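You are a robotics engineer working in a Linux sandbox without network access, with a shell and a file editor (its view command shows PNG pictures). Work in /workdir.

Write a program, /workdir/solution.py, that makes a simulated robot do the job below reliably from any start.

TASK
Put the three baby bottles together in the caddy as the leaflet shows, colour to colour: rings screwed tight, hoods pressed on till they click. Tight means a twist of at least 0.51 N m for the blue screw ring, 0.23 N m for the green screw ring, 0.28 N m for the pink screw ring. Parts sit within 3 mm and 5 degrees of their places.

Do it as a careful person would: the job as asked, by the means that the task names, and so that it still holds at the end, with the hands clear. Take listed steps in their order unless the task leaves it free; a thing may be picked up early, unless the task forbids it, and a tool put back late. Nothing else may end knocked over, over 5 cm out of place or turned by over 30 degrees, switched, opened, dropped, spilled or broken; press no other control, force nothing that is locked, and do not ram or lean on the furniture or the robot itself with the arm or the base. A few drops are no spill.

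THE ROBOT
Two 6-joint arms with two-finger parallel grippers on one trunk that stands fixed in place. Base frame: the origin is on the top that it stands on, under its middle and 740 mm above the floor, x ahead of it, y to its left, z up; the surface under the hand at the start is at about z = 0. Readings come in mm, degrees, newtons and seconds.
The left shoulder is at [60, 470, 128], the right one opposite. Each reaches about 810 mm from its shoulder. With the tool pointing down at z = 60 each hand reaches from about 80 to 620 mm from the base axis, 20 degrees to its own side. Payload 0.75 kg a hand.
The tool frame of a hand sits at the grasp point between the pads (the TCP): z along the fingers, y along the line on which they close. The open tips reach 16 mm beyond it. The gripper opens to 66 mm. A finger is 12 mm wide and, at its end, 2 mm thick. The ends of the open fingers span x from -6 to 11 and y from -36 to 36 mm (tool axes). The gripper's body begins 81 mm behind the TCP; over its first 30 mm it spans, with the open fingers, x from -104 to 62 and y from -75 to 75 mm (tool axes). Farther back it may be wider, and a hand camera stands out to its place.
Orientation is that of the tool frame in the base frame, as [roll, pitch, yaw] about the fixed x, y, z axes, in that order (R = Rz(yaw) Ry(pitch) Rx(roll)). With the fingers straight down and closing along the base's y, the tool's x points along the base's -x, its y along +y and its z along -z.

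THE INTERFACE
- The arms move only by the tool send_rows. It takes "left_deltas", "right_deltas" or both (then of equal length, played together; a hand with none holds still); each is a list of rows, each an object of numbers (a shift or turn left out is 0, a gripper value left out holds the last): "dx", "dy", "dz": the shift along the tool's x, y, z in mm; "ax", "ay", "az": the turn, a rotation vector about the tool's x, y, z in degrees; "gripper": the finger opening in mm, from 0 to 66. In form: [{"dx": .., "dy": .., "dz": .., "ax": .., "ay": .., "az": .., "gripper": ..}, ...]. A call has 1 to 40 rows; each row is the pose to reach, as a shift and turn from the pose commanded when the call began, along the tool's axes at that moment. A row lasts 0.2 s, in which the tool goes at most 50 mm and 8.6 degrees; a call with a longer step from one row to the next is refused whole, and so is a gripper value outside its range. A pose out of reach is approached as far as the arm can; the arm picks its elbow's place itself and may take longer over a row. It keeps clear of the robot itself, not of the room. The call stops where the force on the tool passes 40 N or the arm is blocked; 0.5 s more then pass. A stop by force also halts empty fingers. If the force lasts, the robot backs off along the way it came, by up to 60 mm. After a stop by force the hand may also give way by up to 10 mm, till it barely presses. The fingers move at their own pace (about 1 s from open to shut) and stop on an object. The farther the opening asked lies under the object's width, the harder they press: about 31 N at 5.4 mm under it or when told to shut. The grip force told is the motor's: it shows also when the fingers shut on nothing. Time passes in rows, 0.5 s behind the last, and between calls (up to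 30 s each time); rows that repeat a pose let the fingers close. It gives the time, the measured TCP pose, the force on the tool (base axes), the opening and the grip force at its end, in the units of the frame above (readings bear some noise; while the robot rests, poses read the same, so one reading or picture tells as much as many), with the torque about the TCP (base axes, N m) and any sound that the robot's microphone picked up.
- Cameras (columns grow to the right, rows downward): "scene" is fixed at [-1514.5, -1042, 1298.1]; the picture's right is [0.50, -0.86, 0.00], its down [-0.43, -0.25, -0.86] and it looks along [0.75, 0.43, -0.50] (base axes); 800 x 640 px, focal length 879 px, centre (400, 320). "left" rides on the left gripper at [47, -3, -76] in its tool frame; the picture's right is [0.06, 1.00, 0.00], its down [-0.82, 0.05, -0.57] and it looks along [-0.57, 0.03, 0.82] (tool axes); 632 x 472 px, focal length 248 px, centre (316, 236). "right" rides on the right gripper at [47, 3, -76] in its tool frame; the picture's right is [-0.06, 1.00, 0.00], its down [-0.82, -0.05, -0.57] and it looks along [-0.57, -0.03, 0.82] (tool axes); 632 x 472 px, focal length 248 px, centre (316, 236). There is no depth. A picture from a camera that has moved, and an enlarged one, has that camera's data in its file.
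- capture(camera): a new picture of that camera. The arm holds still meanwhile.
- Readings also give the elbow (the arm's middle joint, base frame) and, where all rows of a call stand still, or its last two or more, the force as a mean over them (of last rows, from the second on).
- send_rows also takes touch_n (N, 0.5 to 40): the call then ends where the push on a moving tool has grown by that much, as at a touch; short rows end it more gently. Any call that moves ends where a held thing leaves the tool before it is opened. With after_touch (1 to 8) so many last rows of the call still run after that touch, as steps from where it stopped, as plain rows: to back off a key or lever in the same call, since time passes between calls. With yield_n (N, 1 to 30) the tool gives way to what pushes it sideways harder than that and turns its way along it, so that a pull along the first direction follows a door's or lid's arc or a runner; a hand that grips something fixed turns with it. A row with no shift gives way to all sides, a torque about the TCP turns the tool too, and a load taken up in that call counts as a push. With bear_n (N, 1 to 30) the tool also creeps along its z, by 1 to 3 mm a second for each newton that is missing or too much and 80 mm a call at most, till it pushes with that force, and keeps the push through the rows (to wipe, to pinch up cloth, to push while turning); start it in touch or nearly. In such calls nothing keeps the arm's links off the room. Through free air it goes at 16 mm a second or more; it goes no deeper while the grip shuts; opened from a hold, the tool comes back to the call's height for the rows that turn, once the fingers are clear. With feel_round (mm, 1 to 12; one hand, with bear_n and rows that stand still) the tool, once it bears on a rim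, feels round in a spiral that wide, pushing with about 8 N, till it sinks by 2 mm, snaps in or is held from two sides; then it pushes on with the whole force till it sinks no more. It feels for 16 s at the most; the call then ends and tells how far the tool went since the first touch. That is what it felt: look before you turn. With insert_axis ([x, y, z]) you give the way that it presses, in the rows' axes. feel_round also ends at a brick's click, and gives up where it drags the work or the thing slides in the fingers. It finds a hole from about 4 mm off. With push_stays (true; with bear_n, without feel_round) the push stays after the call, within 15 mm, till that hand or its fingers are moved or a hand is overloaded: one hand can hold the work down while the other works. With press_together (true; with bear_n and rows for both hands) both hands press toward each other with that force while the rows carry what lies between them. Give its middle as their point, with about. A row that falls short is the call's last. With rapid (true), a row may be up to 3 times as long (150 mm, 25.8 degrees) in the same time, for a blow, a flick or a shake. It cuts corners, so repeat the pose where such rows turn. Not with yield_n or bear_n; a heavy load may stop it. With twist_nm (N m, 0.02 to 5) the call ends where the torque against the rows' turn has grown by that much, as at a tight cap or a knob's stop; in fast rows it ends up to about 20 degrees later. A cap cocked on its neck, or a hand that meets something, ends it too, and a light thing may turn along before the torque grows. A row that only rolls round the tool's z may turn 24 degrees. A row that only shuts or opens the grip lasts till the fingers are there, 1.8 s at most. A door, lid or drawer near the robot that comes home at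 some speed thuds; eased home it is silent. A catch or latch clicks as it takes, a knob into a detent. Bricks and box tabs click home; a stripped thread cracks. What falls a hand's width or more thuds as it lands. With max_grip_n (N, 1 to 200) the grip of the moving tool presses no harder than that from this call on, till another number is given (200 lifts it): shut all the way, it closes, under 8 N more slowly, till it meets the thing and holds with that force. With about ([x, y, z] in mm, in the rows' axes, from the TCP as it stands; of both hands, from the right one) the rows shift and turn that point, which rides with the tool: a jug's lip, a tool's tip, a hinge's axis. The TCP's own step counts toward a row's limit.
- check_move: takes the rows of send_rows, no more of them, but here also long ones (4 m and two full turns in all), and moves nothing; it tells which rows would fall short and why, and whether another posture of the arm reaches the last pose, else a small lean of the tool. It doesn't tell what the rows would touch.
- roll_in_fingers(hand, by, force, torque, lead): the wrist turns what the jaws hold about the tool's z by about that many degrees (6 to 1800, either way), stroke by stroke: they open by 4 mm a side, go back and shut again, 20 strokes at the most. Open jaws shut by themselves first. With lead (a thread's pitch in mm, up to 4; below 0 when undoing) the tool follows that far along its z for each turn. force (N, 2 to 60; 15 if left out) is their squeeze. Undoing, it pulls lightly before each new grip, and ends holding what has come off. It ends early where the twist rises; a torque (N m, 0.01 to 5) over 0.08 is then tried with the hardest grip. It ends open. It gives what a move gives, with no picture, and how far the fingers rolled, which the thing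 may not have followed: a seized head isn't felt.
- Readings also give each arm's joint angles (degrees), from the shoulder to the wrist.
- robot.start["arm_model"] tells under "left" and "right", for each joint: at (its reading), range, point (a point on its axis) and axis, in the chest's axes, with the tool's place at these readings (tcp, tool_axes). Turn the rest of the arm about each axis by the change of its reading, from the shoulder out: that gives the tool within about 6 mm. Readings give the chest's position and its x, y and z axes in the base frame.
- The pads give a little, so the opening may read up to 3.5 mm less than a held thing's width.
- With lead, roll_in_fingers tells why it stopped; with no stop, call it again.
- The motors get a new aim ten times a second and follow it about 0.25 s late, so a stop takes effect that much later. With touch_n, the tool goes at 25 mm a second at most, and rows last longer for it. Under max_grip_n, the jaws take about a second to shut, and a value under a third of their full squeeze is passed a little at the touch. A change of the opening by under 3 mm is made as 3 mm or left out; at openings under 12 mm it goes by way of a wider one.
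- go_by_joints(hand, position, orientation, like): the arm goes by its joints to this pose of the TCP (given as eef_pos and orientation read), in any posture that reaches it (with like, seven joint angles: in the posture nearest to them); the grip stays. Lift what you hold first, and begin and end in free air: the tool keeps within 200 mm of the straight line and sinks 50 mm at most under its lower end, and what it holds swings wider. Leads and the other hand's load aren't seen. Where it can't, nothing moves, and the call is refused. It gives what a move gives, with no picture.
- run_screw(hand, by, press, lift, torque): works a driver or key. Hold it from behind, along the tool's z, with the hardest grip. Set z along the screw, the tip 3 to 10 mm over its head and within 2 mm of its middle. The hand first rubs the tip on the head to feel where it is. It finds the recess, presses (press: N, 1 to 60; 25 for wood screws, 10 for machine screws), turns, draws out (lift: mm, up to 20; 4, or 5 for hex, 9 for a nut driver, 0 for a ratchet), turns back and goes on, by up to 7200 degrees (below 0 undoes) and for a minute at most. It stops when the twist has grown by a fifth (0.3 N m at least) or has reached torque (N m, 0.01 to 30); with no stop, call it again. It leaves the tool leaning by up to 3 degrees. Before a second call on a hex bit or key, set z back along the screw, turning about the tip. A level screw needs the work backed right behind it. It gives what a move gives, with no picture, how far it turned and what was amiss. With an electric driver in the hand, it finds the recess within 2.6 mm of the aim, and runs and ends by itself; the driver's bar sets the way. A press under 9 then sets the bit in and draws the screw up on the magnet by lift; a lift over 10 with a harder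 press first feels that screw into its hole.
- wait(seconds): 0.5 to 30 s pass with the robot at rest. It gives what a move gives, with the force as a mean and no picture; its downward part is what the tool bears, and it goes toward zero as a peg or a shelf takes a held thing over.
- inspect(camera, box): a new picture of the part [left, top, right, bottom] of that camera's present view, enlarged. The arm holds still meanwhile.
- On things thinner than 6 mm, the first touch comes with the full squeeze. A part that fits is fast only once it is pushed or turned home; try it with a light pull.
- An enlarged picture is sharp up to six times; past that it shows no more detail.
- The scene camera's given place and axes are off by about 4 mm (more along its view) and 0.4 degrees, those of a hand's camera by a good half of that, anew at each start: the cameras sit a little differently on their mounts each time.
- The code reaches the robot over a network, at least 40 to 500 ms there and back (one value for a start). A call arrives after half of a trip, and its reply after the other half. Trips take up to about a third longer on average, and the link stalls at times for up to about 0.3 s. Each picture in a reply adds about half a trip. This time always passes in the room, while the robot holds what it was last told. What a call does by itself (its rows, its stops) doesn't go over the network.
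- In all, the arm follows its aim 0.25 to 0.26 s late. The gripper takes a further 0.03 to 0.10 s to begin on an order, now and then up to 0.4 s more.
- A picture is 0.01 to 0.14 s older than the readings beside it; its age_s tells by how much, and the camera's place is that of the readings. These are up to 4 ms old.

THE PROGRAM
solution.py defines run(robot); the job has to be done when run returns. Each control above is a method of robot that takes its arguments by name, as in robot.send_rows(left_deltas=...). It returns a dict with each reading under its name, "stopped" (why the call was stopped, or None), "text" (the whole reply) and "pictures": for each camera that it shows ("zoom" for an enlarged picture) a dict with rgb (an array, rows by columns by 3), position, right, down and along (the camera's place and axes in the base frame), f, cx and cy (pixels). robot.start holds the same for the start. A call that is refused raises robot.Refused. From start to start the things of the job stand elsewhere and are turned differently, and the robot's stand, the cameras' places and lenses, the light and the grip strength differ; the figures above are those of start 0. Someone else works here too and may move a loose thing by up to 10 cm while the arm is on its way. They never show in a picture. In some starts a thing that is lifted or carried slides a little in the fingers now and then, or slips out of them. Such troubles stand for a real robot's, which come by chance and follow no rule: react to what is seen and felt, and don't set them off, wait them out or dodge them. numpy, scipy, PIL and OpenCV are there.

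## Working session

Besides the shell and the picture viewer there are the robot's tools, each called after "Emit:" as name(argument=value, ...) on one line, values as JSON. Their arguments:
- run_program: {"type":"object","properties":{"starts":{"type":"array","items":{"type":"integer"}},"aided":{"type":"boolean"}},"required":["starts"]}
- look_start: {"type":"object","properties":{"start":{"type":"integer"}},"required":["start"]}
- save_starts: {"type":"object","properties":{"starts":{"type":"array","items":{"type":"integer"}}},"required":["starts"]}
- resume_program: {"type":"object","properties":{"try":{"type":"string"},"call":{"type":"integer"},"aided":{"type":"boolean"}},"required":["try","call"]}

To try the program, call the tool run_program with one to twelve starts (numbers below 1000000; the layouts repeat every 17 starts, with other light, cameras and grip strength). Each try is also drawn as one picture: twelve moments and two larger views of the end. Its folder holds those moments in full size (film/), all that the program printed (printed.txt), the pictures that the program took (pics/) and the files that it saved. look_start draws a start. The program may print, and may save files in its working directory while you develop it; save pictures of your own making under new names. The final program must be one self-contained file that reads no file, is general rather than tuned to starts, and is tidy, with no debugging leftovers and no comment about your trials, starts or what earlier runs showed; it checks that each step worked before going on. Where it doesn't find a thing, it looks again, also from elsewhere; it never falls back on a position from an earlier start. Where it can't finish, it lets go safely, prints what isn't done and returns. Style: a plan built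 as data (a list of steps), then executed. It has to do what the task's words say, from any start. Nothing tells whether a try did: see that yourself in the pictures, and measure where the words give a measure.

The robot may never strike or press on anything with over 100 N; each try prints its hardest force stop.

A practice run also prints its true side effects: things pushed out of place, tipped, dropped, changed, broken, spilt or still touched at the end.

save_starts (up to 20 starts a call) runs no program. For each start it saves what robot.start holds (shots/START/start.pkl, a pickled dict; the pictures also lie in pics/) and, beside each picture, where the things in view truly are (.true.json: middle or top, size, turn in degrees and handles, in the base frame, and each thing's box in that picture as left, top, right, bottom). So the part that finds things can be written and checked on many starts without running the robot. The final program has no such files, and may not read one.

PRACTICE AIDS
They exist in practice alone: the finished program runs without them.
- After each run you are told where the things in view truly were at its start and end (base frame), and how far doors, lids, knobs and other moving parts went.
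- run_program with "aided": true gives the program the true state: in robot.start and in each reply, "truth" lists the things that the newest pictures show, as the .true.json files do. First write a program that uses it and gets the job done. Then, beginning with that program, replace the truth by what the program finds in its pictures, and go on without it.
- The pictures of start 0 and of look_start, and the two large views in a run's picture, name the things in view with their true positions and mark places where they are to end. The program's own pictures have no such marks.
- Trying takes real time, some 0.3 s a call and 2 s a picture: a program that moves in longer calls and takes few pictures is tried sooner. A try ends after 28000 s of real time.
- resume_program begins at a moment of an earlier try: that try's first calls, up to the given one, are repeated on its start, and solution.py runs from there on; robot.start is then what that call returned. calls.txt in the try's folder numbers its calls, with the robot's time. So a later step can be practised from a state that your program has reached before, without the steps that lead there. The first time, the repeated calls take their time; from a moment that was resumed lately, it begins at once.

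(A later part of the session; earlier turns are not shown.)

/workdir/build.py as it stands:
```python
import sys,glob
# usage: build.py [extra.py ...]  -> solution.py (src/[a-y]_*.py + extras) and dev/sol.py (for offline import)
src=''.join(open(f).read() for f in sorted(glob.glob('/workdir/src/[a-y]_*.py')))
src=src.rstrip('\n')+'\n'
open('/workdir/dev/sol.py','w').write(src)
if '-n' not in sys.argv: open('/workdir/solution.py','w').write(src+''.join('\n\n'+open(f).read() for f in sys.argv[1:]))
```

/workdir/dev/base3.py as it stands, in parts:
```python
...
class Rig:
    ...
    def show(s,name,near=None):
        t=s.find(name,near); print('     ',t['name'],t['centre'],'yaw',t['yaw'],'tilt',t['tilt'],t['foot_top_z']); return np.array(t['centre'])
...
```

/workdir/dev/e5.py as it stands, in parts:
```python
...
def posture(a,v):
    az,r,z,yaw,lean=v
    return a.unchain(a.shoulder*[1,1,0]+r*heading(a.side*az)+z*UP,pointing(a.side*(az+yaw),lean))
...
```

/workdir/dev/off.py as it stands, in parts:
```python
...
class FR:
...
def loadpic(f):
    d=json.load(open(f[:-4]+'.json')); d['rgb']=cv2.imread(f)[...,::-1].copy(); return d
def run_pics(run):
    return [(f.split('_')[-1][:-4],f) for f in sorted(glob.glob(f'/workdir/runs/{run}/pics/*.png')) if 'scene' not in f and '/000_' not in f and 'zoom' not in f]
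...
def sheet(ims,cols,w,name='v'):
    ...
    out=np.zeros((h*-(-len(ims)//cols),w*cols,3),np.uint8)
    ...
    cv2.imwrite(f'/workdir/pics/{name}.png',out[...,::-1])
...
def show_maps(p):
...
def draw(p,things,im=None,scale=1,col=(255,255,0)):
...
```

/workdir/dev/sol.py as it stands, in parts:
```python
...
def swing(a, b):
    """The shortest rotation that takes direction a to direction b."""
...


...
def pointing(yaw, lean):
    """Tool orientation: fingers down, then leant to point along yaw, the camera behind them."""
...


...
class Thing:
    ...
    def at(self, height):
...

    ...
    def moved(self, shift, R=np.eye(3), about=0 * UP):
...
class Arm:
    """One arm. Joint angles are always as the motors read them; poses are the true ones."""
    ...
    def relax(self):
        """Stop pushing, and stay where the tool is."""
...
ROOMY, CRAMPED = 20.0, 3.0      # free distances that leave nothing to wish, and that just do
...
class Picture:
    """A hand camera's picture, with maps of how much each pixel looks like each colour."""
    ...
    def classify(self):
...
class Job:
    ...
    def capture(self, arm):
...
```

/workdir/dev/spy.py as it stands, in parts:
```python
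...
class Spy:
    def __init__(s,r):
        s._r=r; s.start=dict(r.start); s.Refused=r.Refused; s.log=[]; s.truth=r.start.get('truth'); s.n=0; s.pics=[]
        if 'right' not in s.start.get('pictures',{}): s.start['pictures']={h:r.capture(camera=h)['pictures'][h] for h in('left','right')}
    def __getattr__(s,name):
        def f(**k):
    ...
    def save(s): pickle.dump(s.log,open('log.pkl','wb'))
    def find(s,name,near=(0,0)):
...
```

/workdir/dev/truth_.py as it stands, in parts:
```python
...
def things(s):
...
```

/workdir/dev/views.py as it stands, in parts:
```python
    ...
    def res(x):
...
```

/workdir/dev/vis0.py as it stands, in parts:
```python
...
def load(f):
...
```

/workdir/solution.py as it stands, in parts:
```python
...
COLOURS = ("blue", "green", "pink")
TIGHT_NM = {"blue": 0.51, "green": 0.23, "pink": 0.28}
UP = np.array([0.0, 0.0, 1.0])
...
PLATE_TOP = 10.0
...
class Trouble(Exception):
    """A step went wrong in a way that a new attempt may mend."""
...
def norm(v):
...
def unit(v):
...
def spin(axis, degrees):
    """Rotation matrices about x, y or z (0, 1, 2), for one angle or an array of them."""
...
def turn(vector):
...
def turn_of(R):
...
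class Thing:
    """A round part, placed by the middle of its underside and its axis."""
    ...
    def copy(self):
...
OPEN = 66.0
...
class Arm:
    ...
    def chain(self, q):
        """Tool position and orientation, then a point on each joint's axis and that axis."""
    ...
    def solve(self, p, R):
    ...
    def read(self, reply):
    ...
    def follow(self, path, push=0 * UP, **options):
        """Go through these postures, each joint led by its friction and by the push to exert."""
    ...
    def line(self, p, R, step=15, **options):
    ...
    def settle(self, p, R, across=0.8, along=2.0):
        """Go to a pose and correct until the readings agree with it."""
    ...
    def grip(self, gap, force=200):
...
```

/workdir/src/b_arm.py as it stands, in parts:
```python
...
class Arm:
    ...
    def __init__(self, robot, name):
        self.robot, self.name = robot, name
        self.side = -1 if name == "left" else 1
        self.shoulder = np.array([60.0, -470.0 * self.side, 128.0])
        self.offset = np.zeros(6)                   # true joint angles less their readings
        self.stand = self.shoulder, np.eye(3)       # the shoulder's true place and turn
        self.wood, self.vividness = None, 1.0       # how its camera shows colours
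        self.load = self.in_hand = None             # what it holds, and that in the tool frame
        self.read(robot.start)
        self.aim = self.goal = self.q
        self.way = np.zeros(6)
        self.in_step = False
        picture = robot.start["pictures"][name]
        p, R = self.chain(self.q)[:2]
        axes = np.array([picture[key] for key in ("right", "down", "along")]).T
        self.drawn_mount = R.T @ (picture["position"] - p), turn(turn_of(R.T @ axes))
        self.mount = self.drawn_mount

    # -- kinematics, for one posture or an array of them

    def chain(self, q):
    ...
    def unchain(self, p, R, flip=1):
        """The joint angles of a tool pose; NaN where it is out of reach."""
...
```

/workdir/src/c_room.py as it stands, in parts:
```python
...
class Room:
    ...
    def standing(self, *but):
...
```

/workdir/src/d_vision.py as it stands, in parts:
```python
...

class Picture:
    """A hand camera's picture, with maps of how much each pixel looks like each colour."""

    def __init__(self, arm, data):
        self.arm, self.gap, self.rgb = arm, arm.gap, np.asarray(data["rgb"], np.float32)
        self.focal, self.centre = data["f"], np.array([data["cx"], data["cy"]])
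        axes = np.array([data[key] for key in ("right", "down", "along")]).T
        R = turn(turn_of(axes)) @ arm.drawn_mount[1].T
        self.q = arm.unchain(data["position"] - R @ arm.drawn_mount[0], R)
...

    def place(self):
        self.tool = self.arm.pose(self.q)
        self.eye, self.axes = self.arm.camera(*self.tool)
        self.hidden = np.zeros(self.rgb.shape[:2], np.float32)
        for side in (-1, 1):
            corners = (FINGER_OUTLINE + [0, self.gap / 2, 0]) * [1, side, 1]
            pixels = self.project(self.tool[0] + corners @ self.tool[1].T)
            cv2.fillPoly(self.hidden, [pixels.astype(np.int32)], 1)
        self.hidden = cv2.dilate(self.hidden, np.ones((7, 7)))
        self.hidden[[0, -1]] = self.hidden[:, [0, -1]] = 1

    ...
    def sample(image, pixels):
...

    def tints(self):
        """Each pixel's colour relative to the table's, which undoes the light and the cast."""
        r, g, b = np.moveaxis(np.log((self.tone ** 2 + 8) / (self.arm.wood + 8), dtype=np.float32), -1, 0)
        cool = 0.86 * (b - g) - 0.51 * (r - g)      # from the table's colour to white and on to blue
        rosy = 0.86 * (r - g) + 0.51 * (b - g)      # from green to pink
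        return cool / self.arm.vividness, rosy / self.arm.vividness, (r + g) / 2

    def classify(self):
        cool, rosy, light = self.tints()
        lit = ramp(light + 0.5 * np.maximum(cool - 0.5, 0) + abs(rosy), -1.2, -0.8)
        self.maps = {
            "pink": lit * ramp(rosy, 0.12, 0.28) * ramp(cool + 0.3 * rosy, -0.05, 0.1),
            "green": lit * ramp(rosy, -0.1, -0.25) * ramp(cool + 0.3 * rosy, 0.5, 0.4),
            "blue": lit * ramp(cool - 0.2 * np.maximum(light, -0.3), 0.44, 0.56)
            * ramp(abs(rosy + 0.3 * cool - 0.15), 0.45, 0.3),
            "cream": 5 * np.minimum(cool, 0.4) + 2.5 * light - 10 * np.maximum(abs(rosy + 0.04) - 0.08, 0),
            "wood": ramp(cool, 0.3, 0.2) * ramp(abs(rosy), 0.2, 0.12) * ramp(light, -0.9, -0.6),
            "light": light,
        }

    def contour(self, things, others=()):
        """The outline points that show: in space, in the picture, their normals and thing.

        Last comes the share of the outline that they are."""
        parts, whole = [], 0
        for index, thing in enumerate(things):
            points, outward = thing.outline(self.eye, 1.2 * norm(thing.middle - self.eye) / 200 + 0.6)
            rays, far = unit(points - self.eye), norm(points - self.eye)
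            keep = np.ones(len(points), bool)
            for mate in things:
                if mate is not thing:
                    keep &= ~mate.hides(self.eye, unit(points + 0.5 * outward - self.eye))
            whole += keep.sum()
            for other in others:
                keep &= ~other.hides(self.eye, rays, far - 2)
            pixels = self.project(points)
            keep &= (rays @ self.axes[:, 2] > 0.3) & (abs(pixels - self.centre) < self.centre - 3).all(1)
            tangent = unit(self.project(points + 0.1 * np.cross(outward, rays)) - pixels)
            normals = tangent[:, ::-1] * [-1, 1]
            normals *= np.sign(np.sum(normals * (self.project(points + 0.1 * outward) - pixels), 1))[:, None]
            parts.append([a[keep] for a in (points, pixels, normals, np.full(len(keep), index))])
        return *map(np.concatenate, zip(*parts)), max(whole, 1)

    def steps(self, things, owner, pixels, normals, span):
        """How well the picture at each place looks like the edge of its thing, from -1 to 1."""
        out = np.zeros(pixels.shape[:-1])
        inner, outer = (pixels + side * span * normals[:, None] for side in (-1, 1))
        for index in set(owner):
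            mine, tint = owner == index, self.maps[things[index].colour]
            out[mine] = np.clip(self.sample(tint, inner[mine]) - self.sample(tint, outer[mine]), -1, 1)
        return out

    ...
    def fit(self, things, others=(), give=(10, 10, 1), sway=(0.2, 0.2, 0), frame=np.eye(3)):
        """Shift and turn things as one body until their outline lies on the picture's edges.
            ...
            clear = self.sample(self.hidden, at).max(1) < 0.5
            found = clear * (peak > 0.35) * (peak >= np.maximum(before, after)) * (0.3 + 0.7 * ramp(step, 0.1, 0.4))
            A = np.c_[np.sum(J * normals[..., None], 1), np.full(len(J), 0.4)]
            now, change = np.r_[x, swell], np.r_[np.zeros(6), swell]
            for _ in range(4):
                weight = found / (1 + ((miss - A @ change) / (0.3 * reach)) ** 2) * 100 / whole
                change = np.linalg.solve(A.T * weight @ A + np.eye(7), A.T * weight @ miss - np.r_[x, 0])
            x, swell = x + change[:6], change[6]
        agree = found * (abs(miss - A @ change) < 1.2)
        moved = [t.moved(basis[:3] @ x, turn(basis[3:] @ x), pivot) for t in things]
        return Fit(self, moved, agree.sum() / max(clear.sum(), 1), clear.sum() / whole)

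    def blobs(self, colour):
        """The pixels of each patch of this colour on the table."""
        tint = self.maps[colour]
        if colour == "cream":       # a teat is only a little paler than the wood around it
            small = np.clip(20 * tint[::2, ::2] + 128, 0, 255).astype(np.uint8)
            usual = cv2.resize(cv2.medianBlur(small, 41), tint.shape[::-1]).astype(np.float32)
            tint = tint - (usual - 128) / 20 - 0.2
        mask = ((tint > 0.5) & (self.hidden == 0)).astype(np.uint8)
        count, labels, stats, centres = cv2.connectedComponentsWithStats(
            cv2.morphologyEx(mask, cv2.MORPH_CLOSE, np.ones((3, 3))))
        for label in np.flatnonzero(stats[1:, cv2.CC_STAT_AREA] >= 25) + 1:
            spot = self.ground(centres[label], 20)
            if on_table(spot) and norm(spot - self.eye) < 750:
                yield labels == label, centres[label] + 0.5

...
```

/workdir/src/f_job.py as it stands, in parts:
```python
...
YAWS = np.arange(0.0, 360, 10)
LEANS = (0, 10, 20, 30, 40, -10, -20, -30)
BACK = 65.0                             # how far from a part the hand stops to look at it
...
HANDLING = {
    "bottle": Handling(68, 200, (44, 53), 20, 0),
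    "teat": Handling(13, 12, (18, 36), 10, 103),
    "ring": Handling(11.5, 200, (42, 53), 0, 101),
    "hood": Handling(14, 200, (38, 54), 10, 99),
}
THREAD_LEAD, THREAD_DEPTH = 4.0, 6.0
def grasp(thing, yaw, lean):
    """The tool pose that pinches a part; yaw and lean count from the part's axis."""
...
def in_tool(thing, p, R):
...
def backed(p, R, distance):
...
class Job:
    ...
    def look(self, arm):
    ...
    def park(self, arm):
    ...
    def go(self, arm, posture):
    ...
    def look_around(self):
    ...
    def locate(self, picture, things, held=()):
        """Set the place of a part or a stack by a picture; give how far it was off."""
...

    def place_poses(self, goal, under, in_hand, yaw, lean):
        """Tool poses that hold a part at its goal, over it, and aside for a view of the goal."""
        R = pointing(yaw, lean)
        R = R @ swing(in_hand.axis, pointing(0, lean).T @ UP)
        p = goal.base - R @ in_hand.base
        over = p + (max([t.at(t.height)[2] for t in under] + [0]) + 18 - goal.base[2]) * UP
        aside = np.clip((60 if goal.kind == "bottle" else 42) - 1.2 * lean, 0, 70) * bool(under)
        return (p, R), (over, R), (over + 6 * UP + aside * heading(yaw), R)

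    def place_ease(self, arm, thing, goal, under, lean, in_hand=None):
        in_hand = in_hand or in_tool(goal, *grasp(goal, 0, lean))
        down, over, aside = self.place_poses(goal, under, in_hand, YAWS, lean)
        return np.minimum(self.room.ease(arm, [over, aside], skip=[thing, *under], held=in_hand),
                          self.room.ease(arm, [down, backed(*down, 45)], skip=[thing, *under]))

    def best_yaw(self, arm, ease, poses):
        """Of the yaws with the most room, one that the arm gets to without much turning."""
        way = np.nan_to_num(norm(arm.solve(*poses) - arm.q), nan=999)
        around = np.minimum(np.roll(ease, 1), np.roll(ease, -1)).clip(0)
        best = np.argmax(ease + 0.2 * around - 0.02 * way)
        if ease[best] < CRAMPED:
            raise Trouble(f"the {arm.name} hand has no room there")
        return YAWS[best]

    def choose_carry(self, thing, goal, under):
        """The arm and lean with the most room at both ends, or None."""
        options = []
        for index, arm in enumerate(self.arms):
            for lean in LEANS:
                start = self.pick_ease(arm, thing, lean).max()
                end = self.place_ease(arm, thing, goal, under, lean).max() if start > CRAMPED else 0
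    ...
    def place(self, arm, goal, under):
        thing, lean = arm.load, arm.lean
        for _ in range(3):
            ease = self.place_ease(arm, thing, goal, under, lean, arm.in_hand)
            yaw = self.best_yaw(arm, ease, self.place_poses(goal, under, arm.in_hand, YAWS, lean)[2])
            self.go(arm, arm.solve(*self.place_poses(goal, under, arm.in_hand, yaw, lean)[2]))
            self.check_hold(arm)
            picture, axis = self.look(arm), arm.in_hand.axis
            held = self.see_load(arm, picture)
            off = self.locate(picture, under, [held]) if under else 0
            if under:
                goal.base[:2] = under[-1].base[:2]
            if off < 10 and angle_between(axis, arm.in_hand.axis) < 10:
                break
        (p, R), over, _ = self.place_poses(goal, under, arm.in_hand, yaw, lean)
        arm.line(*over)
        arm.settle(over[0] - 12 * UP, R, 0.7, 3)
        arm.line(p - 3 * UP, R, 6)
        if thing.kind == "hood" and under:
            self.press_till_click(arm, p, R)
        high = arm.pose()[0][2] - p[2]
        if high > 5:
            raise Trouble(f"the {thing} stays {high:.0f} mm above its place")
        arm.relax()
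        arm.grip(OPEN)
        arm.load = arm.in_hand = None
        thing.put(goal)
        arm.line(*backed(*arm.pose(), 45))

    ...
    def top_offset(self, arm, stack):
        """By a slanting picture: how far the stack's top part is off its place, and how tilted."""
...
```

```bash
cd /workdir/src; cat >> f_job.py <<'E'

    # -- screwing a ring tight

    def choose_strokes(self, stack):
        """Arm, lean, the yaws of a clockwise stroke, and the yaw and direction for the last twist."""
        ring, options = stack[-1], []
        middle = self.stacks["green"][0].base
        ways = [unit(self.stacks[c][0].base - middle) for c in ("blue", "pink") if c != ring.colour]
        for arm in self.arms:
            for lean in LEANS:
                pose = grasp(ring, YAWS, lean)
                free = self.room.ease(arm, [pose, backed(*pose, BACK)], skip=stack)
                for way in ways:
                    leant = ring.moved(0, turn(11 * np.cross(UP, way)), stack[1].base)
                    ease = np.minimum(free, self.room.ease(arm, [grasp(leant, YAWS, lean)], skip=stack))
                    ease = np.min([np.roll(ease, k) for k in range(4)], 0)
                    best = np.argmax(ease)
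                    if ease[best] > 0:
                        after, before = (np.argmin(np.roll(free, -best)[order] > CRAMPED)
                                         for order in (slice(None), slice(None, None, -1)))
                        stroke = YAWS[best] + 10 * np.arange(max(after - 1, 0), -max(before, 3) - 1, -1)
                        score = min(ease[best], 12) + min(len(stroke), 18) / 3 - 0.4 * abs(lean) - norm(
                            ring.base - arm.shoulder) / 100
                        options.append((score, (arm, lean, stroke, YAWS[best], way)))
        if not options:
            raise Trouble(f"no hand has room to turn the {ring}")
        return max(options, key=lambda option: option[0])[1]

    def take_ring(self, arm, ring, yaw, lean):
        arm.settle(*grasp(ring, yaw, lean), 1.5, 1.5)
        arm.grip(0)
        low, high = HANDLING["ring"].gaps
        if not low < arm.gap < high:
            raise Trouble(f"the {ring} is not in the fingers")
        arm.relax()

    def twisted(self, arm, start, foot, tilt, twists):
        """Postures of a hand that began at start, turned about a bottle that leans by tilt."""
        R = tilt @ spin(2, -np.asarray(twists, float))
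        return arm.solve(foot + R @ (start[0] - foot), R @ start[1])

    def run_down(self, arm, stack, lean, stroke):
        """Turn the ring down its thread, pressing so that the bottle doesn't turn along."""
        ring, floor = stack[-1], PLATE_TOP + HANDLING["ring"].seat - THREAD_DEPTH
        left = 360 * (ring.base[2] - floor) / THREAD_LEAD + 70
        while left > 0:
            self.take_ring(arm, ring, stroke[0], lean)
            by = min(left, stroke[0] - stroke[-1])
            twists = np.linspace(0, by, int(by / 7) + 2)
            path = self.twisted(arm, arm.pose(), ring.base, np.eye(3), twists)
            arm.bear([path[0], *path], -14 * UP)
            arm.relax()
            arm.grip(OPEN - 4)
            left -= by
            ring.base[2] = max(floor, ring.base[2] - by * THREAD_LEAD / 360)
            yaws = stroke[0] - twists[::-1]
            if left > 0:
                arm.follow(arm.solve(*grasp(ring, yaws, lean)))
        return yaws[0]

    def wrench(self, arm, stack, yaw, lean, way):
        """Lean the bottle until it jams in its cup, then twist the ring; give the torque reached."""
        ring, foot = stack[-1], stack[1].base
        wanted = 1.15 * TIGHT_NM[ring.colour] + 0.14
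        self.take_ring(arm, ring, yaw, lean)
        start, tilt = arm.pose(), turn(7 * np.cross(UP, way))
        side, twist, torque = 17 * wanted, 0.0, 0.0
        arm.bear([arm.q] * 2, -15 * UP)
        while torque < wanted and twist < 30:
            push = side * way - min(2.8 * side, 30) * UP
            arm.bear(self.twisted(arm, start, foot, tilt, [twist] * 4), push)
            last, torque = torque, arm.torque @ tilt @ UP
            if twist > 4 and torque < last + 0.04:
                side = min(side + 1.5, 15)
            twist += np.clip((wanted - torque) / 0.08, 1.5, 4)
        twist = -turn_of(tilt.T @ arm.pose()[1] @ start[1].T)[2]
        p, R = arm.chain(self.twisted(arm, start, foot, np.eye(3), twist) + arm.offset)[:2]
        upright = self.twisted(arm, (start[0] - 2 * UP, start[1]), foot, np.eye(3), [twist] * 2)
        arm.bear(upright, -12 * UP)
        arm.relax()
        arm.grip(OPEN - 4)
        return torque >= wanted

    def tighten(self, kind, colour):
        stack = self.stacks[colour]
        ring = stack[-1]
        for _ in range(3):
            arm, lean, stroke, yaw, way = self.choose_strokes(stack)
            self.go(arm, arm.solve(*backed(*grasp(ring, stroke[0], lean), BACK)))
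            if self.locate(self.look(arm), stack) < 10:
                break
        arm.line(*backed(*grasp(ring, stroke[0], lean), 8))
        now = self.run_down(arm, stack, lean, stroke)
        arm.follow(arm.solve(*grasp(ring, np.linspace(now, yaw, int(abs(yaw - now) / 7) + 2), lean)))
        tight = self.wrench(arm, stack, yaw, lean, way)
        arm.line(*backed(*arm.pose(), 45))
        self.top_offset(arm, stack)
E
sed -i '/p, R = arm.chain(self.twisted/d' f_job.py
cat > g_plan.py <<'E'


# ---------------------------------------------------------------- the plan

PLAN = ([("put", "bottle", colour) for colour in COLOURS]
        + [("put", "teat", colour) for colour in COLOURS]
        + [(action, "ring", colour) for colour in COLOURS for action in ("put", "tighten")]
        + [("put", "hood", colour) for colour in COLOURS])
E
cd ../dev; cat > h1.py <<'E'
import base64,time,traceback
STATE=None
def tname(t): return {'bottle':f'{t.colour} baby bottle','teat':'teat','ring':f'{t.colour} screw ring','hood':f'{t.colour} hood','cup':'caddy'}[t.kind]
def brief(t): return f"{t['centre']} yaw {t['yaw']} tilt {t['tilt']}"
def trace(g,job):
    def tr(t):
        try: return brief(g.find(tname(t),t.base))
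        except Exception: return '?'
    def wrap(cls,name,show):
        f=getattr(cls,name)
        def w(s,*a,**k):
            r=f(s,*a,**k); x=show(s,r,*a,**k)
            if x: print(f'  [{g.n}]',x)
            return r
        setattr(cls,name,w)
    wrap(Picture,'fit',lambda s,r,things,*a,**k: job.stacks and sys._getframe(2).f_code.co_name not in('sightings','notice') and f'fit {"+".join(t.kind for t in things)} {sys._getframe(2).f_code.co_name} sup {r.support:.2f} seen {r.seen:.2f} d {(r.thing.middle-things[0].middle).round(1)} -> {r.thing.middle.round(1)} tilt {r.thing.tilt:.1f} | {tr(r.thing)}')
    wrap(Job,'pick',lambda s,r,arm,t,lean:f'picked {t} {arm.name} lean {lean} gap {arm.gap} | {tr(t)}')
    wrap(Job,'place',lambda s,r,arm,goal,u:f'placed {goal} at {goal.middle.round(1)} | {tr(goal)}'+(f' on {tr(u[min(1,len(u)-1)])}' if u else ''))
    wrap(Job,'choose_strokes',lambda s,r,st:f'strokes {r[0].name} lean {r[1]} {r[2][0]}..{r[2][-1]} wedge {r[3]}')
    def bear(s,r,path,push=0*UP,**k):
        who=sys._getframe(2).f_code.co_name
        if who in('wrench','run_down'):
            t=min((st[1] for st in job.stacks.values()),key=lambda t:norm(t.base-s.pose()[0]))
            try: a,b,c=g.find(t.colour+' ring'),g.find(t.colour+' baby'),g.find('caddy')
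            except Exception: return f'{who} push {push.round()} T {s.torque} F {s.force}'
            return f"{who} push {push.round()} T {s.torque} lag6 {(s.q-s.aim)[5]*.245:.2f} F {s.force} z {s.pose()[0][2]:.1f} ringz {a['centre'][2]} rel {(a['yaw']-b['yaw'])%360:.0f} byaw {b['yaw']} tilt {b['tilt']} cad {c['centre'][:2]} {c['yaw']} {s.heard}"
        if who=='press_till_click': return f'press {push[2]} F {s.force} z {s.pose()[0][2]:.1f} {s.heard}'
    wrap(Arm,'bear',bear)
    wrap(Arm,'relax',lambda s,r:s.load and f'relax miss {(s.pose()[0]+s.pose()[1]@s.in_hand.base).round(1)} F {s.force}')
    wrap(Arm,'read',lambda s,r,reply:(reply.get('heard') or reply.get('stopped')) and f"HEARD {reply.get('heard')} STOP {reply.get('stopped')}")
import sys
def dump(job,k):
    robots=job.robot; job.robot=None
    for a in job.arms: a.robot=None
    b=pickle.dumps((k,job.__dict__ if False else dict(arms=[a.__dict__ for a in job.arms],job={x:y for x,y in job.__dict__.items() if x not in('arms','room')},room={x:y for x,y in job.room.__dict__.items() if x!='arms'}))) if False else None
    job.robot=robots
    for a in job.arms: a.robot=robots
def flat(job):
    T=job.room.things; ix=lambda t:T.index(t)
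    return dict(things=[(t.kind,t.colour,t.base,t.axis) for t in T],stacks={c:[ix(t) for t in s] for c,s in job.stacks.items()},leaflet=job.room.leaflet,
        arms=[{k:v for k,v in a.__dict__.items() if k not in('robot','load','in_hand')} for a in job.arms])
def unflat(job,S):
    T=job.room.things=[Thing(*t) for t in S['things']]; job.stacks={c:[T[i] for i in s] for c,s in S['stacks'].items()}; job.room.leaflet=S['leaflet']; job.room.floor=-12
    for a,d in zip(job.arms,S['arms']): a.__dict__.update(d)
def run(robot):
  g=Spy(robot); t0=time.time(); states={}
  try:
    job=Job(g); trace(g,job); first=0
    if STATE: first,S=pickle.loads(base64.b64decode(STATE)); unflat(job,S)
    else: job.look_around(); print('survey',len(job.room.things),[a.offset.round(1) for a in job.arms])
    for k,(action,kind,colour) in list(enumerate(PLAN))[first:LAST]:
        tt=[l['reply']['time_s'] for l in g.log if 'time_s' in l['reply']]
        states[k]=(tt[-1] if tt else 0,g.log[-1]['name'] if g.log else '',flat(job)); pickle.dump(states,open('states.pkl','wb'))
        print(f'== {k} {action} {kind} {colour} n={g.n} real {time.time()-t0:.0f}')
        getattr(job,action)(kind,colour)
    for a in job.arms: job.park(a)
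  except Trouble as e: print('TROUBLE',e); traceback.print_exc(file=sys.stdout)
  finally: g.save(); print('calls',g.n,'real',round(time.time()-t0))
LAST=99
E
python3 - <<'E'
s=open('/workdir/dev/h1.py').read()
a=s.index('def dump('); b=s.index('def flat(')
open('/workdir/dev/h1.py','w').write(s[:a]+s[b:])
E
cd ..; python3 build.py dev/spy.py dev/h1.py; python3 -c "import ast;ast.parse(open('solution.py').read())"
```

```text
(no output)
```

Emit:
run_program(starts=[14], aided=true)

```text
start 14: the program ran to its end; ended at 94 s after 63 calls; force stops 0; side effects: bb blue is still touched; picture: runs/028_start14/film.png
truly, at the start (base frame, mm): bottle caddy middle [332.0, -25.0, 17.0], turned -94.0 degrees; blue baby bottle middle [330.0, -273.0, 53.0], turned 10.0 degrees; bottle teat middle [256.0, 233.0, 20.0], turned -163.0 degrees; green baby bottle middle [176.0, -80.0, 53.0], turned -137.0 degrees; bottle teat middle [197.0, 5.0, 20.0], turned 69.0 degrees; pink baby bottle middle [435.0, -298.0, 53.0], turned -64.0 degrees; bottle teat middle [230.0, 109.0, 20.0], turned -54.0 degrees; blue screw ring middle [397.0, 216.0, 8.0], turned 137.0 degrees; blue bottle hood middle [229.0, -277.0, 26.0], turned -165.0 degrees; green screw ring middle [432.0, 102.0, 8.0], turned 38.0 degrees; green bottle hood middle [364.0, -540.0, 26.0], turned -125.0 degrees; pink screw ring middle [418.0, 372.0, 8.0], turned -166.0 degrees; pink bottle hood middle [346.0, -369.0, 26.0], turned 48.0 degrees; baby bottle leaflet middle [602.0, 36.0, 133.0], turned -94.0 degrees
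truly, at the end (base frame, mm): bottle caddy middle [332.0, -25.0, 17.0], turned -94.0 degrees; blue baby bottle middle [356.0, 91.0, 109.0], turned 31.0 degrees; bottle teat middle [256.0, 233.0, 20.0], turned -163.0 degrees; green baby bottle middle [176.0, -80.0, 53.0], turned -137.0 degrees; bottle teat middle [197.0, 5.0, 20.0], turned 69.0 degrees; pink baby bottle middle [435.0, -298.0, 53.0], turned -64.0 degrees; bottle teat middle [230.0, 109.0, 20.0], turned -54.0 degrees; blue screw ring middle [397.0, 216.0, 8.0], turned 137.0 degrees; blue bottle hood middle [229.0, -277.0, 26.0], turned -165.0 degrees; green screw ring middle [432.0, 102.0, 8.0], turned 38.0 degrees; green bottle hood middle [364.0, -540.0, 26.0], turned -125.0 degrees; pink screw ring middle [418.0, 372.0, 8.0], turned -166.0 degrees; baby bottle leaflet middle [602.0, 36.0, 133.0], turned -94.0 degrees
survey 15 [array([ 0. ,  0. , -0.3,  1. , -0.9, -0.8]), array([ 0.1,  0.2, -0. , -1.2, -0.2,  0.7])]
== 0 put bottle blue n=52 real 123
  [55] fit bottle locate sup 0.48 seen 1.00 d [-1.  -0.5 -0.1] -> [ 329.9 -276.7   52.8] tilt 0.1 | [330.0, -273.0, 53.0] yaw 10.0 tilt 0
  [60] picked blue bottle right lean 20 gap 48.6 | [329.0, -273.0, 88.0] yaw 10.0 tilt 0
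  [63] fit bottle see_load sup 0.42 seen 0.80 d [0.4 0.9 0.4] -> [359.4  88.8 110.5] tilt 1.1 | [356.0, 91.0, 109.0] yaw 31.0 tilt 0
TROUBLE the blue bottle is not seen in the fingers
Traceback (most recent call last):
  File "solution.py", line 1351, in run
    getattr(job,action)(kind,colour)
    ~~~~~~~~~~~~~~~~~~~^^^^^^^^^^^^^
  File "solution.py", line 1176, in put
    self.place(arm, goal, stack)
    ~~~~~~~~~~^^^^^^^^^^^^^^^^^^
  File "solution.py", line 1314, in w
    r=f(s,*a,**k); x=show(s,r,*a,**k)
  File "solution.py", line 1123, in place
    held = self.see_load(arm, picture)
  File "solution.py", line 1030, in see_load
    raise Trouble(f"the {arm.load} is not seen in the fingers")
<run_path>.Trouble: the blue bottle is not seen in the fingers
calls 63 real 158
```

```bash
cd /workdir/dev; cat >> off.py <<'E'
def restore(run,k):
    S=pickle.load(open(f'/workdir/runs/{run}/states.pkl','rb'))[k][2]; job=Job(FR(int(run.split('start')[1])) if False else FR(0))
    T=job.room.things=[Thing(*t) for t in S['things']]; job.stacks={c:[T[i] for i in s] for c,s in S['stacks'].items()}; job.room.leaflet=S['leaflet']; job.room.floor=-12
    for a,d in zip(job.arms,S['arms']): a.__dict__.update(d)
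    return job
def pic(job,run,i,gap=66):
    h,f=run_pics(run)[i]; a=job.arms[h=='right']; a.gap=gap; p=Picture(a,loadpic(f)); p.classify(); return p
E
cat > /tmp/v2.py <<'E'
import sys,time; sys.path.insert(0,'/workdir/dev')
from off import *
run='028_start14'; job=restore(run,0)
p=pic(job,run,16); q=pic(job,run,17,48.6)
a=draw(p,[Thing('bottle','blue',[329.9,-276.7,0])],scale=2); b=draw(q,[Thing('bottle','blue',[359.4,88.8,57.6])]+job.stacks['blue'],scale=2)
sheet([a[:600,300:1000],b[:600,300:1000],cv2.resize(show_maps(p),None,fx=2,fy=2)[:600,300:1000],cv2.resize(show_maps(q),None,fx=2,fy=2)[:600,300:1000]],2,700)
E
python3 /tmp/v2.py; tail -12 ../runs/028_start14/calls.txt; wc -l ../src/*
```

```text
52 64.7 s capture
53 80.3 s check_move
54 82.8 s send_rows
55 83.0 s capture
56 84.1 s send_rows
57 85.6 s send_rows
58 86.5 s send_rows
59 88.3 s send_rows
60 89.8 s send_rows
61 90.0 s check_move
62 93.9 s send_rows
63 94.1 s capture
  177 ../src/a_geometry.py
  233 ../src/b_arm.py
  123 ../src/c_room.py
  230 ../src/d_vision.py
  168 ../src/e_survey.py
  343 ../src/f_job.py
    8 ../src/g_plan.py
 1282 total
```

View /workdir/pics/v.png

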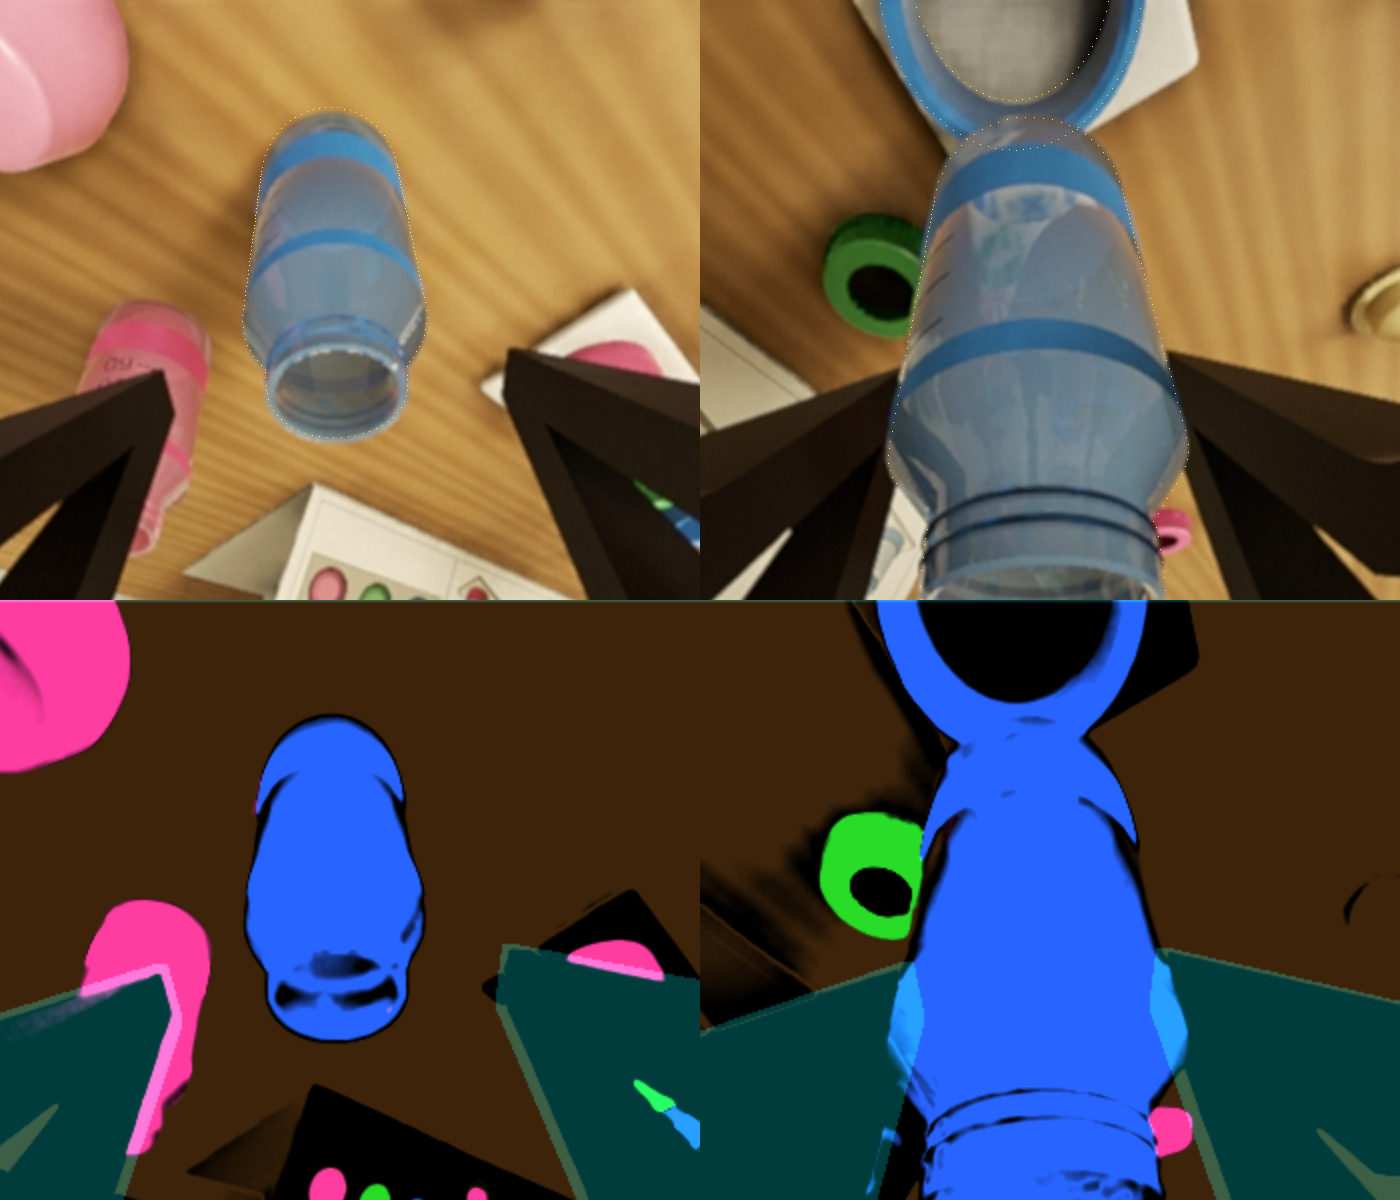

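```bash
cd /workdir/src; python3 - <<'E'
s=open('b_arm.py').read()
s=s.replace('''        self.mount = self.drawn_mount
''','''        self.mount = self.drawn_mount
        self.focal, self.centre = picture["f"], np.array([picture["cx"], picture["cy"]])
        self.pixels = np.shape(picture["rgb"])[:2]
''')
open('b_arm.py','w').write(s)
s=open('d_vision.py').read()
a=s.index('class Picture:'); b=s.index('    def place(self)')
contour=s[s.index('    def contour'):s.index('    def steps')]
s=s.replace(contour,'')
s=s[:a]+'''class View:
    """What a hand's camera takes in at a posture."""

    def __init__(self, arm, q):
        self.arm, self.q, self.gap = arm, q, arm.gap
        self.focal, self.centre = arm.focal, arm.centre
        self.place()

'''+s[b:]
s=s.replace('np.zeros(self.rgb.shape[:2], np.float32)','np.zeros(self.arm.pixels, np.float32)')
s=s.replace('''    def tints(self):''',contour+'''    def share_seen(self, things, others):
        _, pixels, _, _, whole = self.contour(things, others)
        return (self.sample(self.hidden, pixels) == 0).sum() / whole if len(pixels) else 0.0


class Picture(View):
    """A hand camera's picture, with maps of how much each pixel looks like each colour."""

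    def __init__(self, arm, data):
        axes = np.array([data[key] for key in ("right", "down", "along")]).T
        R = turn(turn_of(axes)) @ arm.drawn_mount[1].T
        super().__init__(arm, arm.unchain(data["position"] - R @ arm.drawn_mount[0], R))
        self.rgb = np.asarray(data["rgb"], np.float32)
        self.tone = np.sqrt(cv2.GaussianBlur(self.rgb, (0, 0), 0.7))

    def tints(self):''')
s=s.replace('''            "cream": 5 * np.minimum(cool, 0.4) + 2.5 * light - 10 * np.maximum(abs(rosy + 0.04) - 0.08, 0),
''','')
s=s.replace('''            "light": light,
        }
''','''            "light": light,
        }
        self.shades = {     # these rise by one or more from outside a part of that colour to inside
            "pink": 6 * np.clip(rosy, 0.04, 0.7) * lit,
            "green": 6 * np.clip(-rosy, 0.02, 0.7) * lit,
            "blue": (3 * np.clip(cool, 0, 0.9) + self.maps["blue"]) * lit,
            "cream": 5 * np.minimum(cool, 0.4) + 2.5 * light - 10 * np.maximum(abs(rosy + 0.04) - 0.08, 0),
        }
''')
s=s.replace('owner == index, self.maps[things[index].colour]','owner == index, self.shades[things[index].colour]')
s=s.replace('''        tint = self.maps[colour]
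        if colour == "cream":       # a teat is only a little paler than the wood around it
''','''        tint = self.maps.get(colour)
        if colour == "cream":       # a teat is only a little paler than the wood around it
            tint = self.shades[colour]
''')
s=s.replace('agree = found * (abs(miss - A @ change) < 1.2)','agree = found * (abs(miss - A @ change) < 0.9 + 0.4 * self.focal / norm(points - self.eye))')
open('d_vision.py','w').write(s)

s=open('f_job.py').read()
a=s.index('    def place_poses'); b=s.index('    def best_yaw')
s=s[:a]+'''    def place_poses(self, goal, under, in_hand, yaw, lean):
        """Tool poses that hold a part at its goal, and over it."""
        R = pointing(yaw, lean) @ swing(in_hand.axis, pointing(0, lean).T @ UP)
        p = goal.base - R @ in_hand.base
        return (p, R), (p + (max([t.at(t.height)[2] for t in under] + [0]) + 20 - goal.base[2]) * UP, R)

    def place_ease(self, arm, thing, goal, under, lean, in_hand=None):
        in_hand = in_hand or in_tool(goal, *grasp(goal, 0, lean))
        down, over = self.place_poses(goal, under, in_hand, YAWS, lean)
        return np.minimum(self.room.ease(arm, [over], skip=[thing, *under], held=in_hand),
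                          self.room.ease(arm, [down, backed(*down, 45)], skip=[thing, *under]))

    def peeking(self, arm, under, p, R):
        """A posture near that pose from which the camera sees past the load onto its goal."""
        shifts = np.mgrid[-40:61:20, -60:61:30, 4:55:25].reshape(3, -1).T
        ahead = unit(np.cross(R[:, 1], UP))
        spots = p + shifts @ [ahead, np.cross(UP, ahead), UP]
        Rs = np.broadcast_to(R, (len(spots), 3, 3))
        ease = self.room.ease(arm, [(spots, Rs), ((spots + p) / 2, Rs)], skip=under, held=arm.in_hand)
        cost = 0.004 * norm(shifts) + 0.03 * np.maximum(12 - ease, 0)
        best, score = p, -np.inf
        for i in np.argsort(cost):
            if under and ease[i] > CRAMPED and 0.8 - cost[i] > score:
                others = self.room.standing(*under) + [arm.in_hand.moved(spots[i], R)]
                seen = min(View(arm, arm.solve(spots[i], R)).share_seen(under, others), 0.8)
                if seen - cost[i] > score:
                    best, score = spots[i], seen - cost[i]
        return arm.solve(best, R)

'''+s[b:]
s=s.replace('''self.place_poses(goal, under, arm.in_hand, YAWS, lean)[2])
            self.go(arm, arm.solve(*self.place_poses(goal, under, arm.in_hand, yaw, lean)[2]))''','''self.place_poses(goal, under, arm.in_hand, YAWS, lean)[1])
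            self.go(arm, self.peeking(arm, under, *self.place_poses(goal, under, arm.in_hand, yaw, lean)[1]))''')
s=s.replace("(p, R), over, _ = self","(p, R), over = self")
open('f_job.py','w').write(s)
E
cd ../dev; python3 ../build.py -n; python3 t2.py | grep start; cat > /tmp/v2.py <<'E'
import sys,time; sys.path.insert(0,'/workdir/dev')
from off import *
run='028_start14'; job=restore(run,0)
p=pic(job,run,16); q=pic(job,run,17,48.6)
f=p.fit([Thing('bottle','blue',[329.9,-276.7,0])]); print(f.support,f.seen,f.thing.base)
f=q.fit([Thing('bottle','blue',[359.4,88.8,57.6])],give=(2,2,2),sway=(3,3,0)); print(f.support,f.seen,f.thing.base,f.thing.tilt)
f=q.fit(job.stacks['blue'],[f.thing]); print(f.support,f.seen,f.thing.base)
arm=job.arms[1]; st=job.stacks['green']
for kind in HANDLING:
    goal=Thing(kind,'green' if kind!='teat' else 'cream',[*st[0].base[:2],10+HANDLING[kind].seat])
    for lean in(-20,0,20,40):
        arm.in_hand=in_tool(goal,*grasp(goal,0,lean)); arm.gap=48; yaw=YAWS[job.place_ease(arm,goal,goal,st,lean).argmax()]; t0=time.time()
        pp,R=job.place_poses(goal,st,arm.in_hand,yaw,lean)[1]; q=job.peeking(arm,st,pp,R)
        print(kind,lean,((arm.pose(q)[0]-pp)@spin(2,yaw)).round(),round(View(arm,q).share_seen(st,[arm.in_hand.moved(*arm.pose(q))]),2),round(time.time()-t0,1))
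    st.append(goal)
E
python3 /tmp/v2.py
```

```text
025_start4 18 15 mean [-1.4 -4.8] max 6.9 pink bottle spread 1.4 leaf [ 2. -7.  0.] 1.0
025_start12 15 15 mean [-2.6 -1.9] max 5.7 green hood spread 1.6 leaf [-1. -2.  0.] 1.0
026_start32 17 15 mean [-2.4 -0.1] max 3.5 pink bottle spread 0.6 leaf [ 2. -4.  0.] 0.0
026_start33 16 15 mean [-6.1 -1.5] max 8.8 blue hood spread 1.5 leaf [-2.  1.  0.] 1.0
026_start25 16 15 mean [-0.3 -4.2] max 7.6 pink hood spread 2.9 leaf [ 3. -7.  0.] 1.0
026_start23 15 15 mean [-1.2  0.6] max 3.0 teat spread 0.9 leaf [-0. -2.  0.] 1.0
026_start18 18 15 mean [ 5.5 -1.7] max 6.8 pink ring spread 0.9 leaf [8. 1. 0.] 0.0
026_start28 16 15 mean [1.3 0.4] max 2.9 green ring spread 0.8 leaf [2. 1. 0.] 0.0
0.9672897196261683 1.0 [ 330.8 -275.9    0.9]
0.7570225055807821 0.8062283737024222 [359.3  88.   57.9] 0.19764203067215338
0.8192771084337349 0.3018181818181818 [342.   56.6  10.3]
bottle -20 [ 40. -60.   4.] 0.87 0.1
bottle 0 [40. -0.  4.] 0.76 0.1
bottle 20 [-0.  0.  4.] 0.6 0.1
bottle 40 [-40. -60.   4.] 0.72 0.4
teat -20 [40. 30.  4.] 0.87 0.1
teat 0 [0. 0. 4.] 0.84 0.0
teat 20 [0. 0. 4.] 0.8 0.0
teat 40 [-40.  -0.  29.] 0.74 0.4
ring -20 [-20.  -0.   4.] 0.8 0.0
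ring 0 [ 0. -0.  4.] 0.79 0.0
ring 20 [-0.  0.  4.] 0.75 0.0
ring 40 [-20.  30.   4.] 0.61 0.7
hood -20 [60. 30.  4.] 0.67 0.7
hood 0 [-0. -0.  4.] 0.7 0.1
hood 20 [-0. -0.  4.] 0.71 0.1
hood 40 [-40. -60.   4.] 0.73 1.2
```

```bash
cd /workdir/dev; python3 - <<'E'
s=open('spy.py').read()
s=s.replace("        if 'right' not in s.start.get('pictures',{}): s.start['pictures']={h:r.capture(camera=h)['pictures'][h] for h in('left','right')}\n","")
open('spy.py','w').write(s)
s=open('h1.py').read()
s=s.replace('''    job=Job(g); trace(g,job); first=0
    if STATE: first,S=pickle.loads(base64.b64decode(STATE)); unflat(job,S)
    else: job.look_around();''','''    if STATE:
        first,g.n,S=pickle.loads(base64.b64decode(STATE)); init=Arm.__init__
        Arm.__init__=lambda s,r,n:s.__dict__.update(robot=r,load=None,in_hand=None)
    else: first=0
    job=Job(g); trace(g,job)
    if STATE: unflat(job,S)
    else: job.look_around();''')
s=s.replace('''        tt=[l['reply']['time_s'] for l in g.log if 'time_s' in l['reply']]
        states[k]=(tt[-1] if tt else 0,g.log[-1]['name'] if g.log else '',flat(job));''','''        states[k]=(g.n,0,copy.deepcopy(flat(job)));''').replace('import base64,','import base64,copy,')
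s=s.replace('''    wrap(Job,'pick',''','''    def shot(s,r,things,*a,**k):
        if job.stacks and sys._getframe(2).f_code.co_name not in('sightings','notice','w'):pass
        if job.stacks and not r.good or job.stacks and r.support<.6 and sys._getframe(2).f_code.co_name not in('sightings','notice'):
            im=cv2.resize(s.rgb.astype(np.uint8),None,fx=1.5,fy=1.5)
            for u in s.contour(r.things)[1]*1.5: im[int(u[1]),int(u[0])]=(255,255,0)
            cv2.imwrite(f'fit_{g.n}_{things[-1].kind}.jpg',im[...,::-1])
    wrap(Job,'pick',''')
s=s.replace('''    wrap(Picture,'fit',lambda s,r,things,*a,**k: job.stacks and sys._getframe(2).f_code.co_name not in('sightings','notice') and f'fit {"+".join(t.kind for t in things)} {sys._getframe(2).f_code.co_name} sup {r.support:.2f} seen {r.seen:.2f} d {(r.thing.middle-things[0].middle).round(1)} -> {r.thing.middle.round(1)} tilt {r.thing.tilt:.1f} | {tr(r.thing)}')
''','')
s=s.replace('''        if job.stacks and sys._getframe(2).f_code.co_name not in('sightings','notice','w'):pass
        if job.stacks and not r.good or job.stacks and r.support<.6 and sys._getframe(2).f_code.co_name not in('sightings','notice'):
''','''        who=sys._getframe(2).f_code.co_name
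        if not job.stacks or who in('sightings','notice'): return
        if not r.good or r.support<.6:
''').replace('''im[...,::-1])
    wrap(Job,'pick',''','''im[...,::-1])
        return f'fit {things[-1].kind} {who} sup {r.support:.2f} seen {r.seen:.2f} d {(r.thing.middle-things[0].middle).round(1)} -> {r.things[-1].middle.round(1)} tilt {r.thing.tilt:.1f} | {tr(r.things[-1])}'
    wrap(Picture,'fit',shot)
    wrap(Job,'pick',''')
open('h1.py','w').write(s)
E
cat > ../res.py <<'E'
import sys,pickle,base64,os
# res.py run step [last] [harness]
run,k=sys.argv[1],int(sys.argv[2]); last=int(sys.argv[3]) if len(sys.argv)>3 else 99
n,_,S=pickle.load(open(f'/workdir/runs/{run}/states.pkl','rb'))[k]
open('/tmp/state.py','w').write(f'STATE={base64.b64encode(pickle.dumps((k,n,S)))!r}\nLAST={last}\n')
os.system('cd /workdir; python3 build.py dev/spy.py dev/h1.py /tmp/state.py '+' '.join(sys.argv[4:])); print('resume at call',n)
E
cd ..; python3 - <<'E'
import pickle,numpy as np
f='/workdir/runs/028_start14/states.pkl'; D=pickle.load(open(f,'rb')); S=D[0][2]
for a in S['arms']: a.update(focal=248.4,centre=np.array([316.,236.]),pixels=(472,632)); print(a['q'],a['aim'])
D[0]=(52,0,S); pickle.dump(D,open(f,'wb'))
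E
grep -o '"f": [0-9.]*' runs/028_start14/pics/000_*.json; python3 res.py 028_start14 0
```

```text
[-5.04352198e+00 -5.60484820e+00  8.94026775e+01  3.91069938e-02
  1.09802118e+02  1.65338935e-01] [-5.10000000e+00 -5.65804620e+00  8.96995524e+01  8.00000000e-02
  1.10280986e+02 -1.20000000e-01]
[-5.09743432e+00 -5.90237238e+00  8.98835237e+01 -3.17848417e-01
  1.09618583e+02 -1.04227054e-01] [-5.10000000e+00 -5.65804620e+00  8.96995524e+01  8.00000000e-02
  1.10280986e+02 -1.20000000e-01]
runs/028_start14/pics/000_left.json:"f": 248.4
runs/028_start14/pics/000_right.json:"f": 248.4
runs/028_start14/pics/000_scene.json:"f": 411.3
resume at call 52
```

Emit:
resume_program(try="runs/028_start14", call=52, aided=true)

```text
start 14: the program ran to its end; ended at 87 s after 19 calls; force stops 0; side effects: bb blue is still touched; picture: runs/029_start14/film.png
truly, at the start (base frame, mm): bottle caddy middle [332.0, -25.0, 17.0], turned -94.0 degrees; blue baby bottle middle [330.0, -273.0, 53.0], turned 10.0 degrees; bottle teat middle [256.0, 233.0, 20.0], turned -163.0 degrees; green baby bottle middle [176.0, -80.0, 53.0], turned -137.0 degrees; bottle teat middle [197.0, 5.0, 20.0], turned 69.0 degrees; pink baby bottle middle [435.0, -298.0, 53.0], turned -64.0 degrees; bottle teat middle [230.0, 109.0, 20.0], turned -54.0 degrees; blue screw ring middle [397.0, 216.0, 8.0], turned 137.0 degrees; blue bottle hood middle [229.0, -277.0, 26.0], turned -165.0 degrees; green screw ring middle [432.0, 102.0, 8.0], turned 38.0 degrees; green bottle hood middle [364.0, -540.0, 26.0], turned -125.0 degrees; pink screw ring middle [418.0, 372.0, 8.0], turned -166.0 degrees; pink bottle hood middle [346.0, -369.0, 26.0], turned 48.0 degrees; baby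 bottle leaflet middle [602.0, 36.0, 133.0], turned -94.0 degrees
truly, at the end (base frame, mm): bottle caddy middle [332.0, -25.0, 17.0], turned -94.0 degrees; blue baby bottle middle [340.0, 64.0, 84.0], turned 41.0 degrees; bottle teat middle [256.0, 233.0, 20.0], turned -163.0 degrees; green baby bottle middle [176.0, -80.0, 53.0], turned -137.0 degrees; bottle teat middle [197.0, 5.0, 20.0], turned 69.0 degrees; pink baby bottle middle [435.0, -298.0, 53.0], turned -64.0 degrees; bottle teat middle [230.0, 109.0, 20.0], turned -54.0 degrees; blue screw ring middle [397.0, 216.0, 8.0], turned 137.0 degrees; blue bottle hood middle [229.0, -277.0, 26.0], turned -165.0 degrees; green screw ring middle [432.0, 102.0, 8.0], turned 38.0 degrees; pink screw ring middle [418.0, 372.0, 8.0], turned -166.0 degrees; pink bottle hood middle [346.0, -369.0, 26.0], turned 48.0 degrees; baby bottle leaflet middle [602.0, 36.0, 133.0], turned -94.0 degrees
== 0 put bottle blue n=52 real 0
  [55] fit bottle locate sup 0.97 seen 1.00 d [0.1 0.3 0.4] -> [ 331.  -276.    53.2] tilt 0.1 | [330.0, -273.0, 53.0] yaw 10.0 tilt 0
  [60] picked blue bottle right lean 20 gap 48.6 | [330.0, -273.0, 88.0] yaw 11.0 tilt 0
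  [63] fit bottle see_load sup 0.77 seen 0.81 d [-0.  -0.5  0.7] -> [341.9  58.3 111.1] tilt 0.5 | [339.0, 61.0, 110.0] yaw 41.0 tilt 0
  [63] fit cup locate sup 0.91 seen 0.58 d [0.2 1.2 0.2] -> [341.8  56.6  22.2] tilt 0.0 | [332.0, -25.0, 17.0] yaw -94.0 tilt 0
TROUBLE the blue bottle stays 21 mm above its place
Traceback (most recent call last):
  File "solution.py", line 1394, in run
    getattr(job,action)(kind,colour)
    ~~~~~~~~~~~~~~~~~~~^^^^^^^^^^^^^
  File "solution.py", line 1209, in put
    self.place(arm, goal, stack)
    ~~~~~~~~~~^^^^^^^^^^^^^^^^^^
  File "solution.py", line 1346, in w
    r=f(s,*a,**k); x=show(s,r,*a,**k)
  File "solution.py", line 1170, in place
    raise Trouble(f"the {thing} stays {high:.0f} mm above its place")
<run_path>.Trouble: the blue bottle stays 21 mm above its place
calls 71 real 32
```

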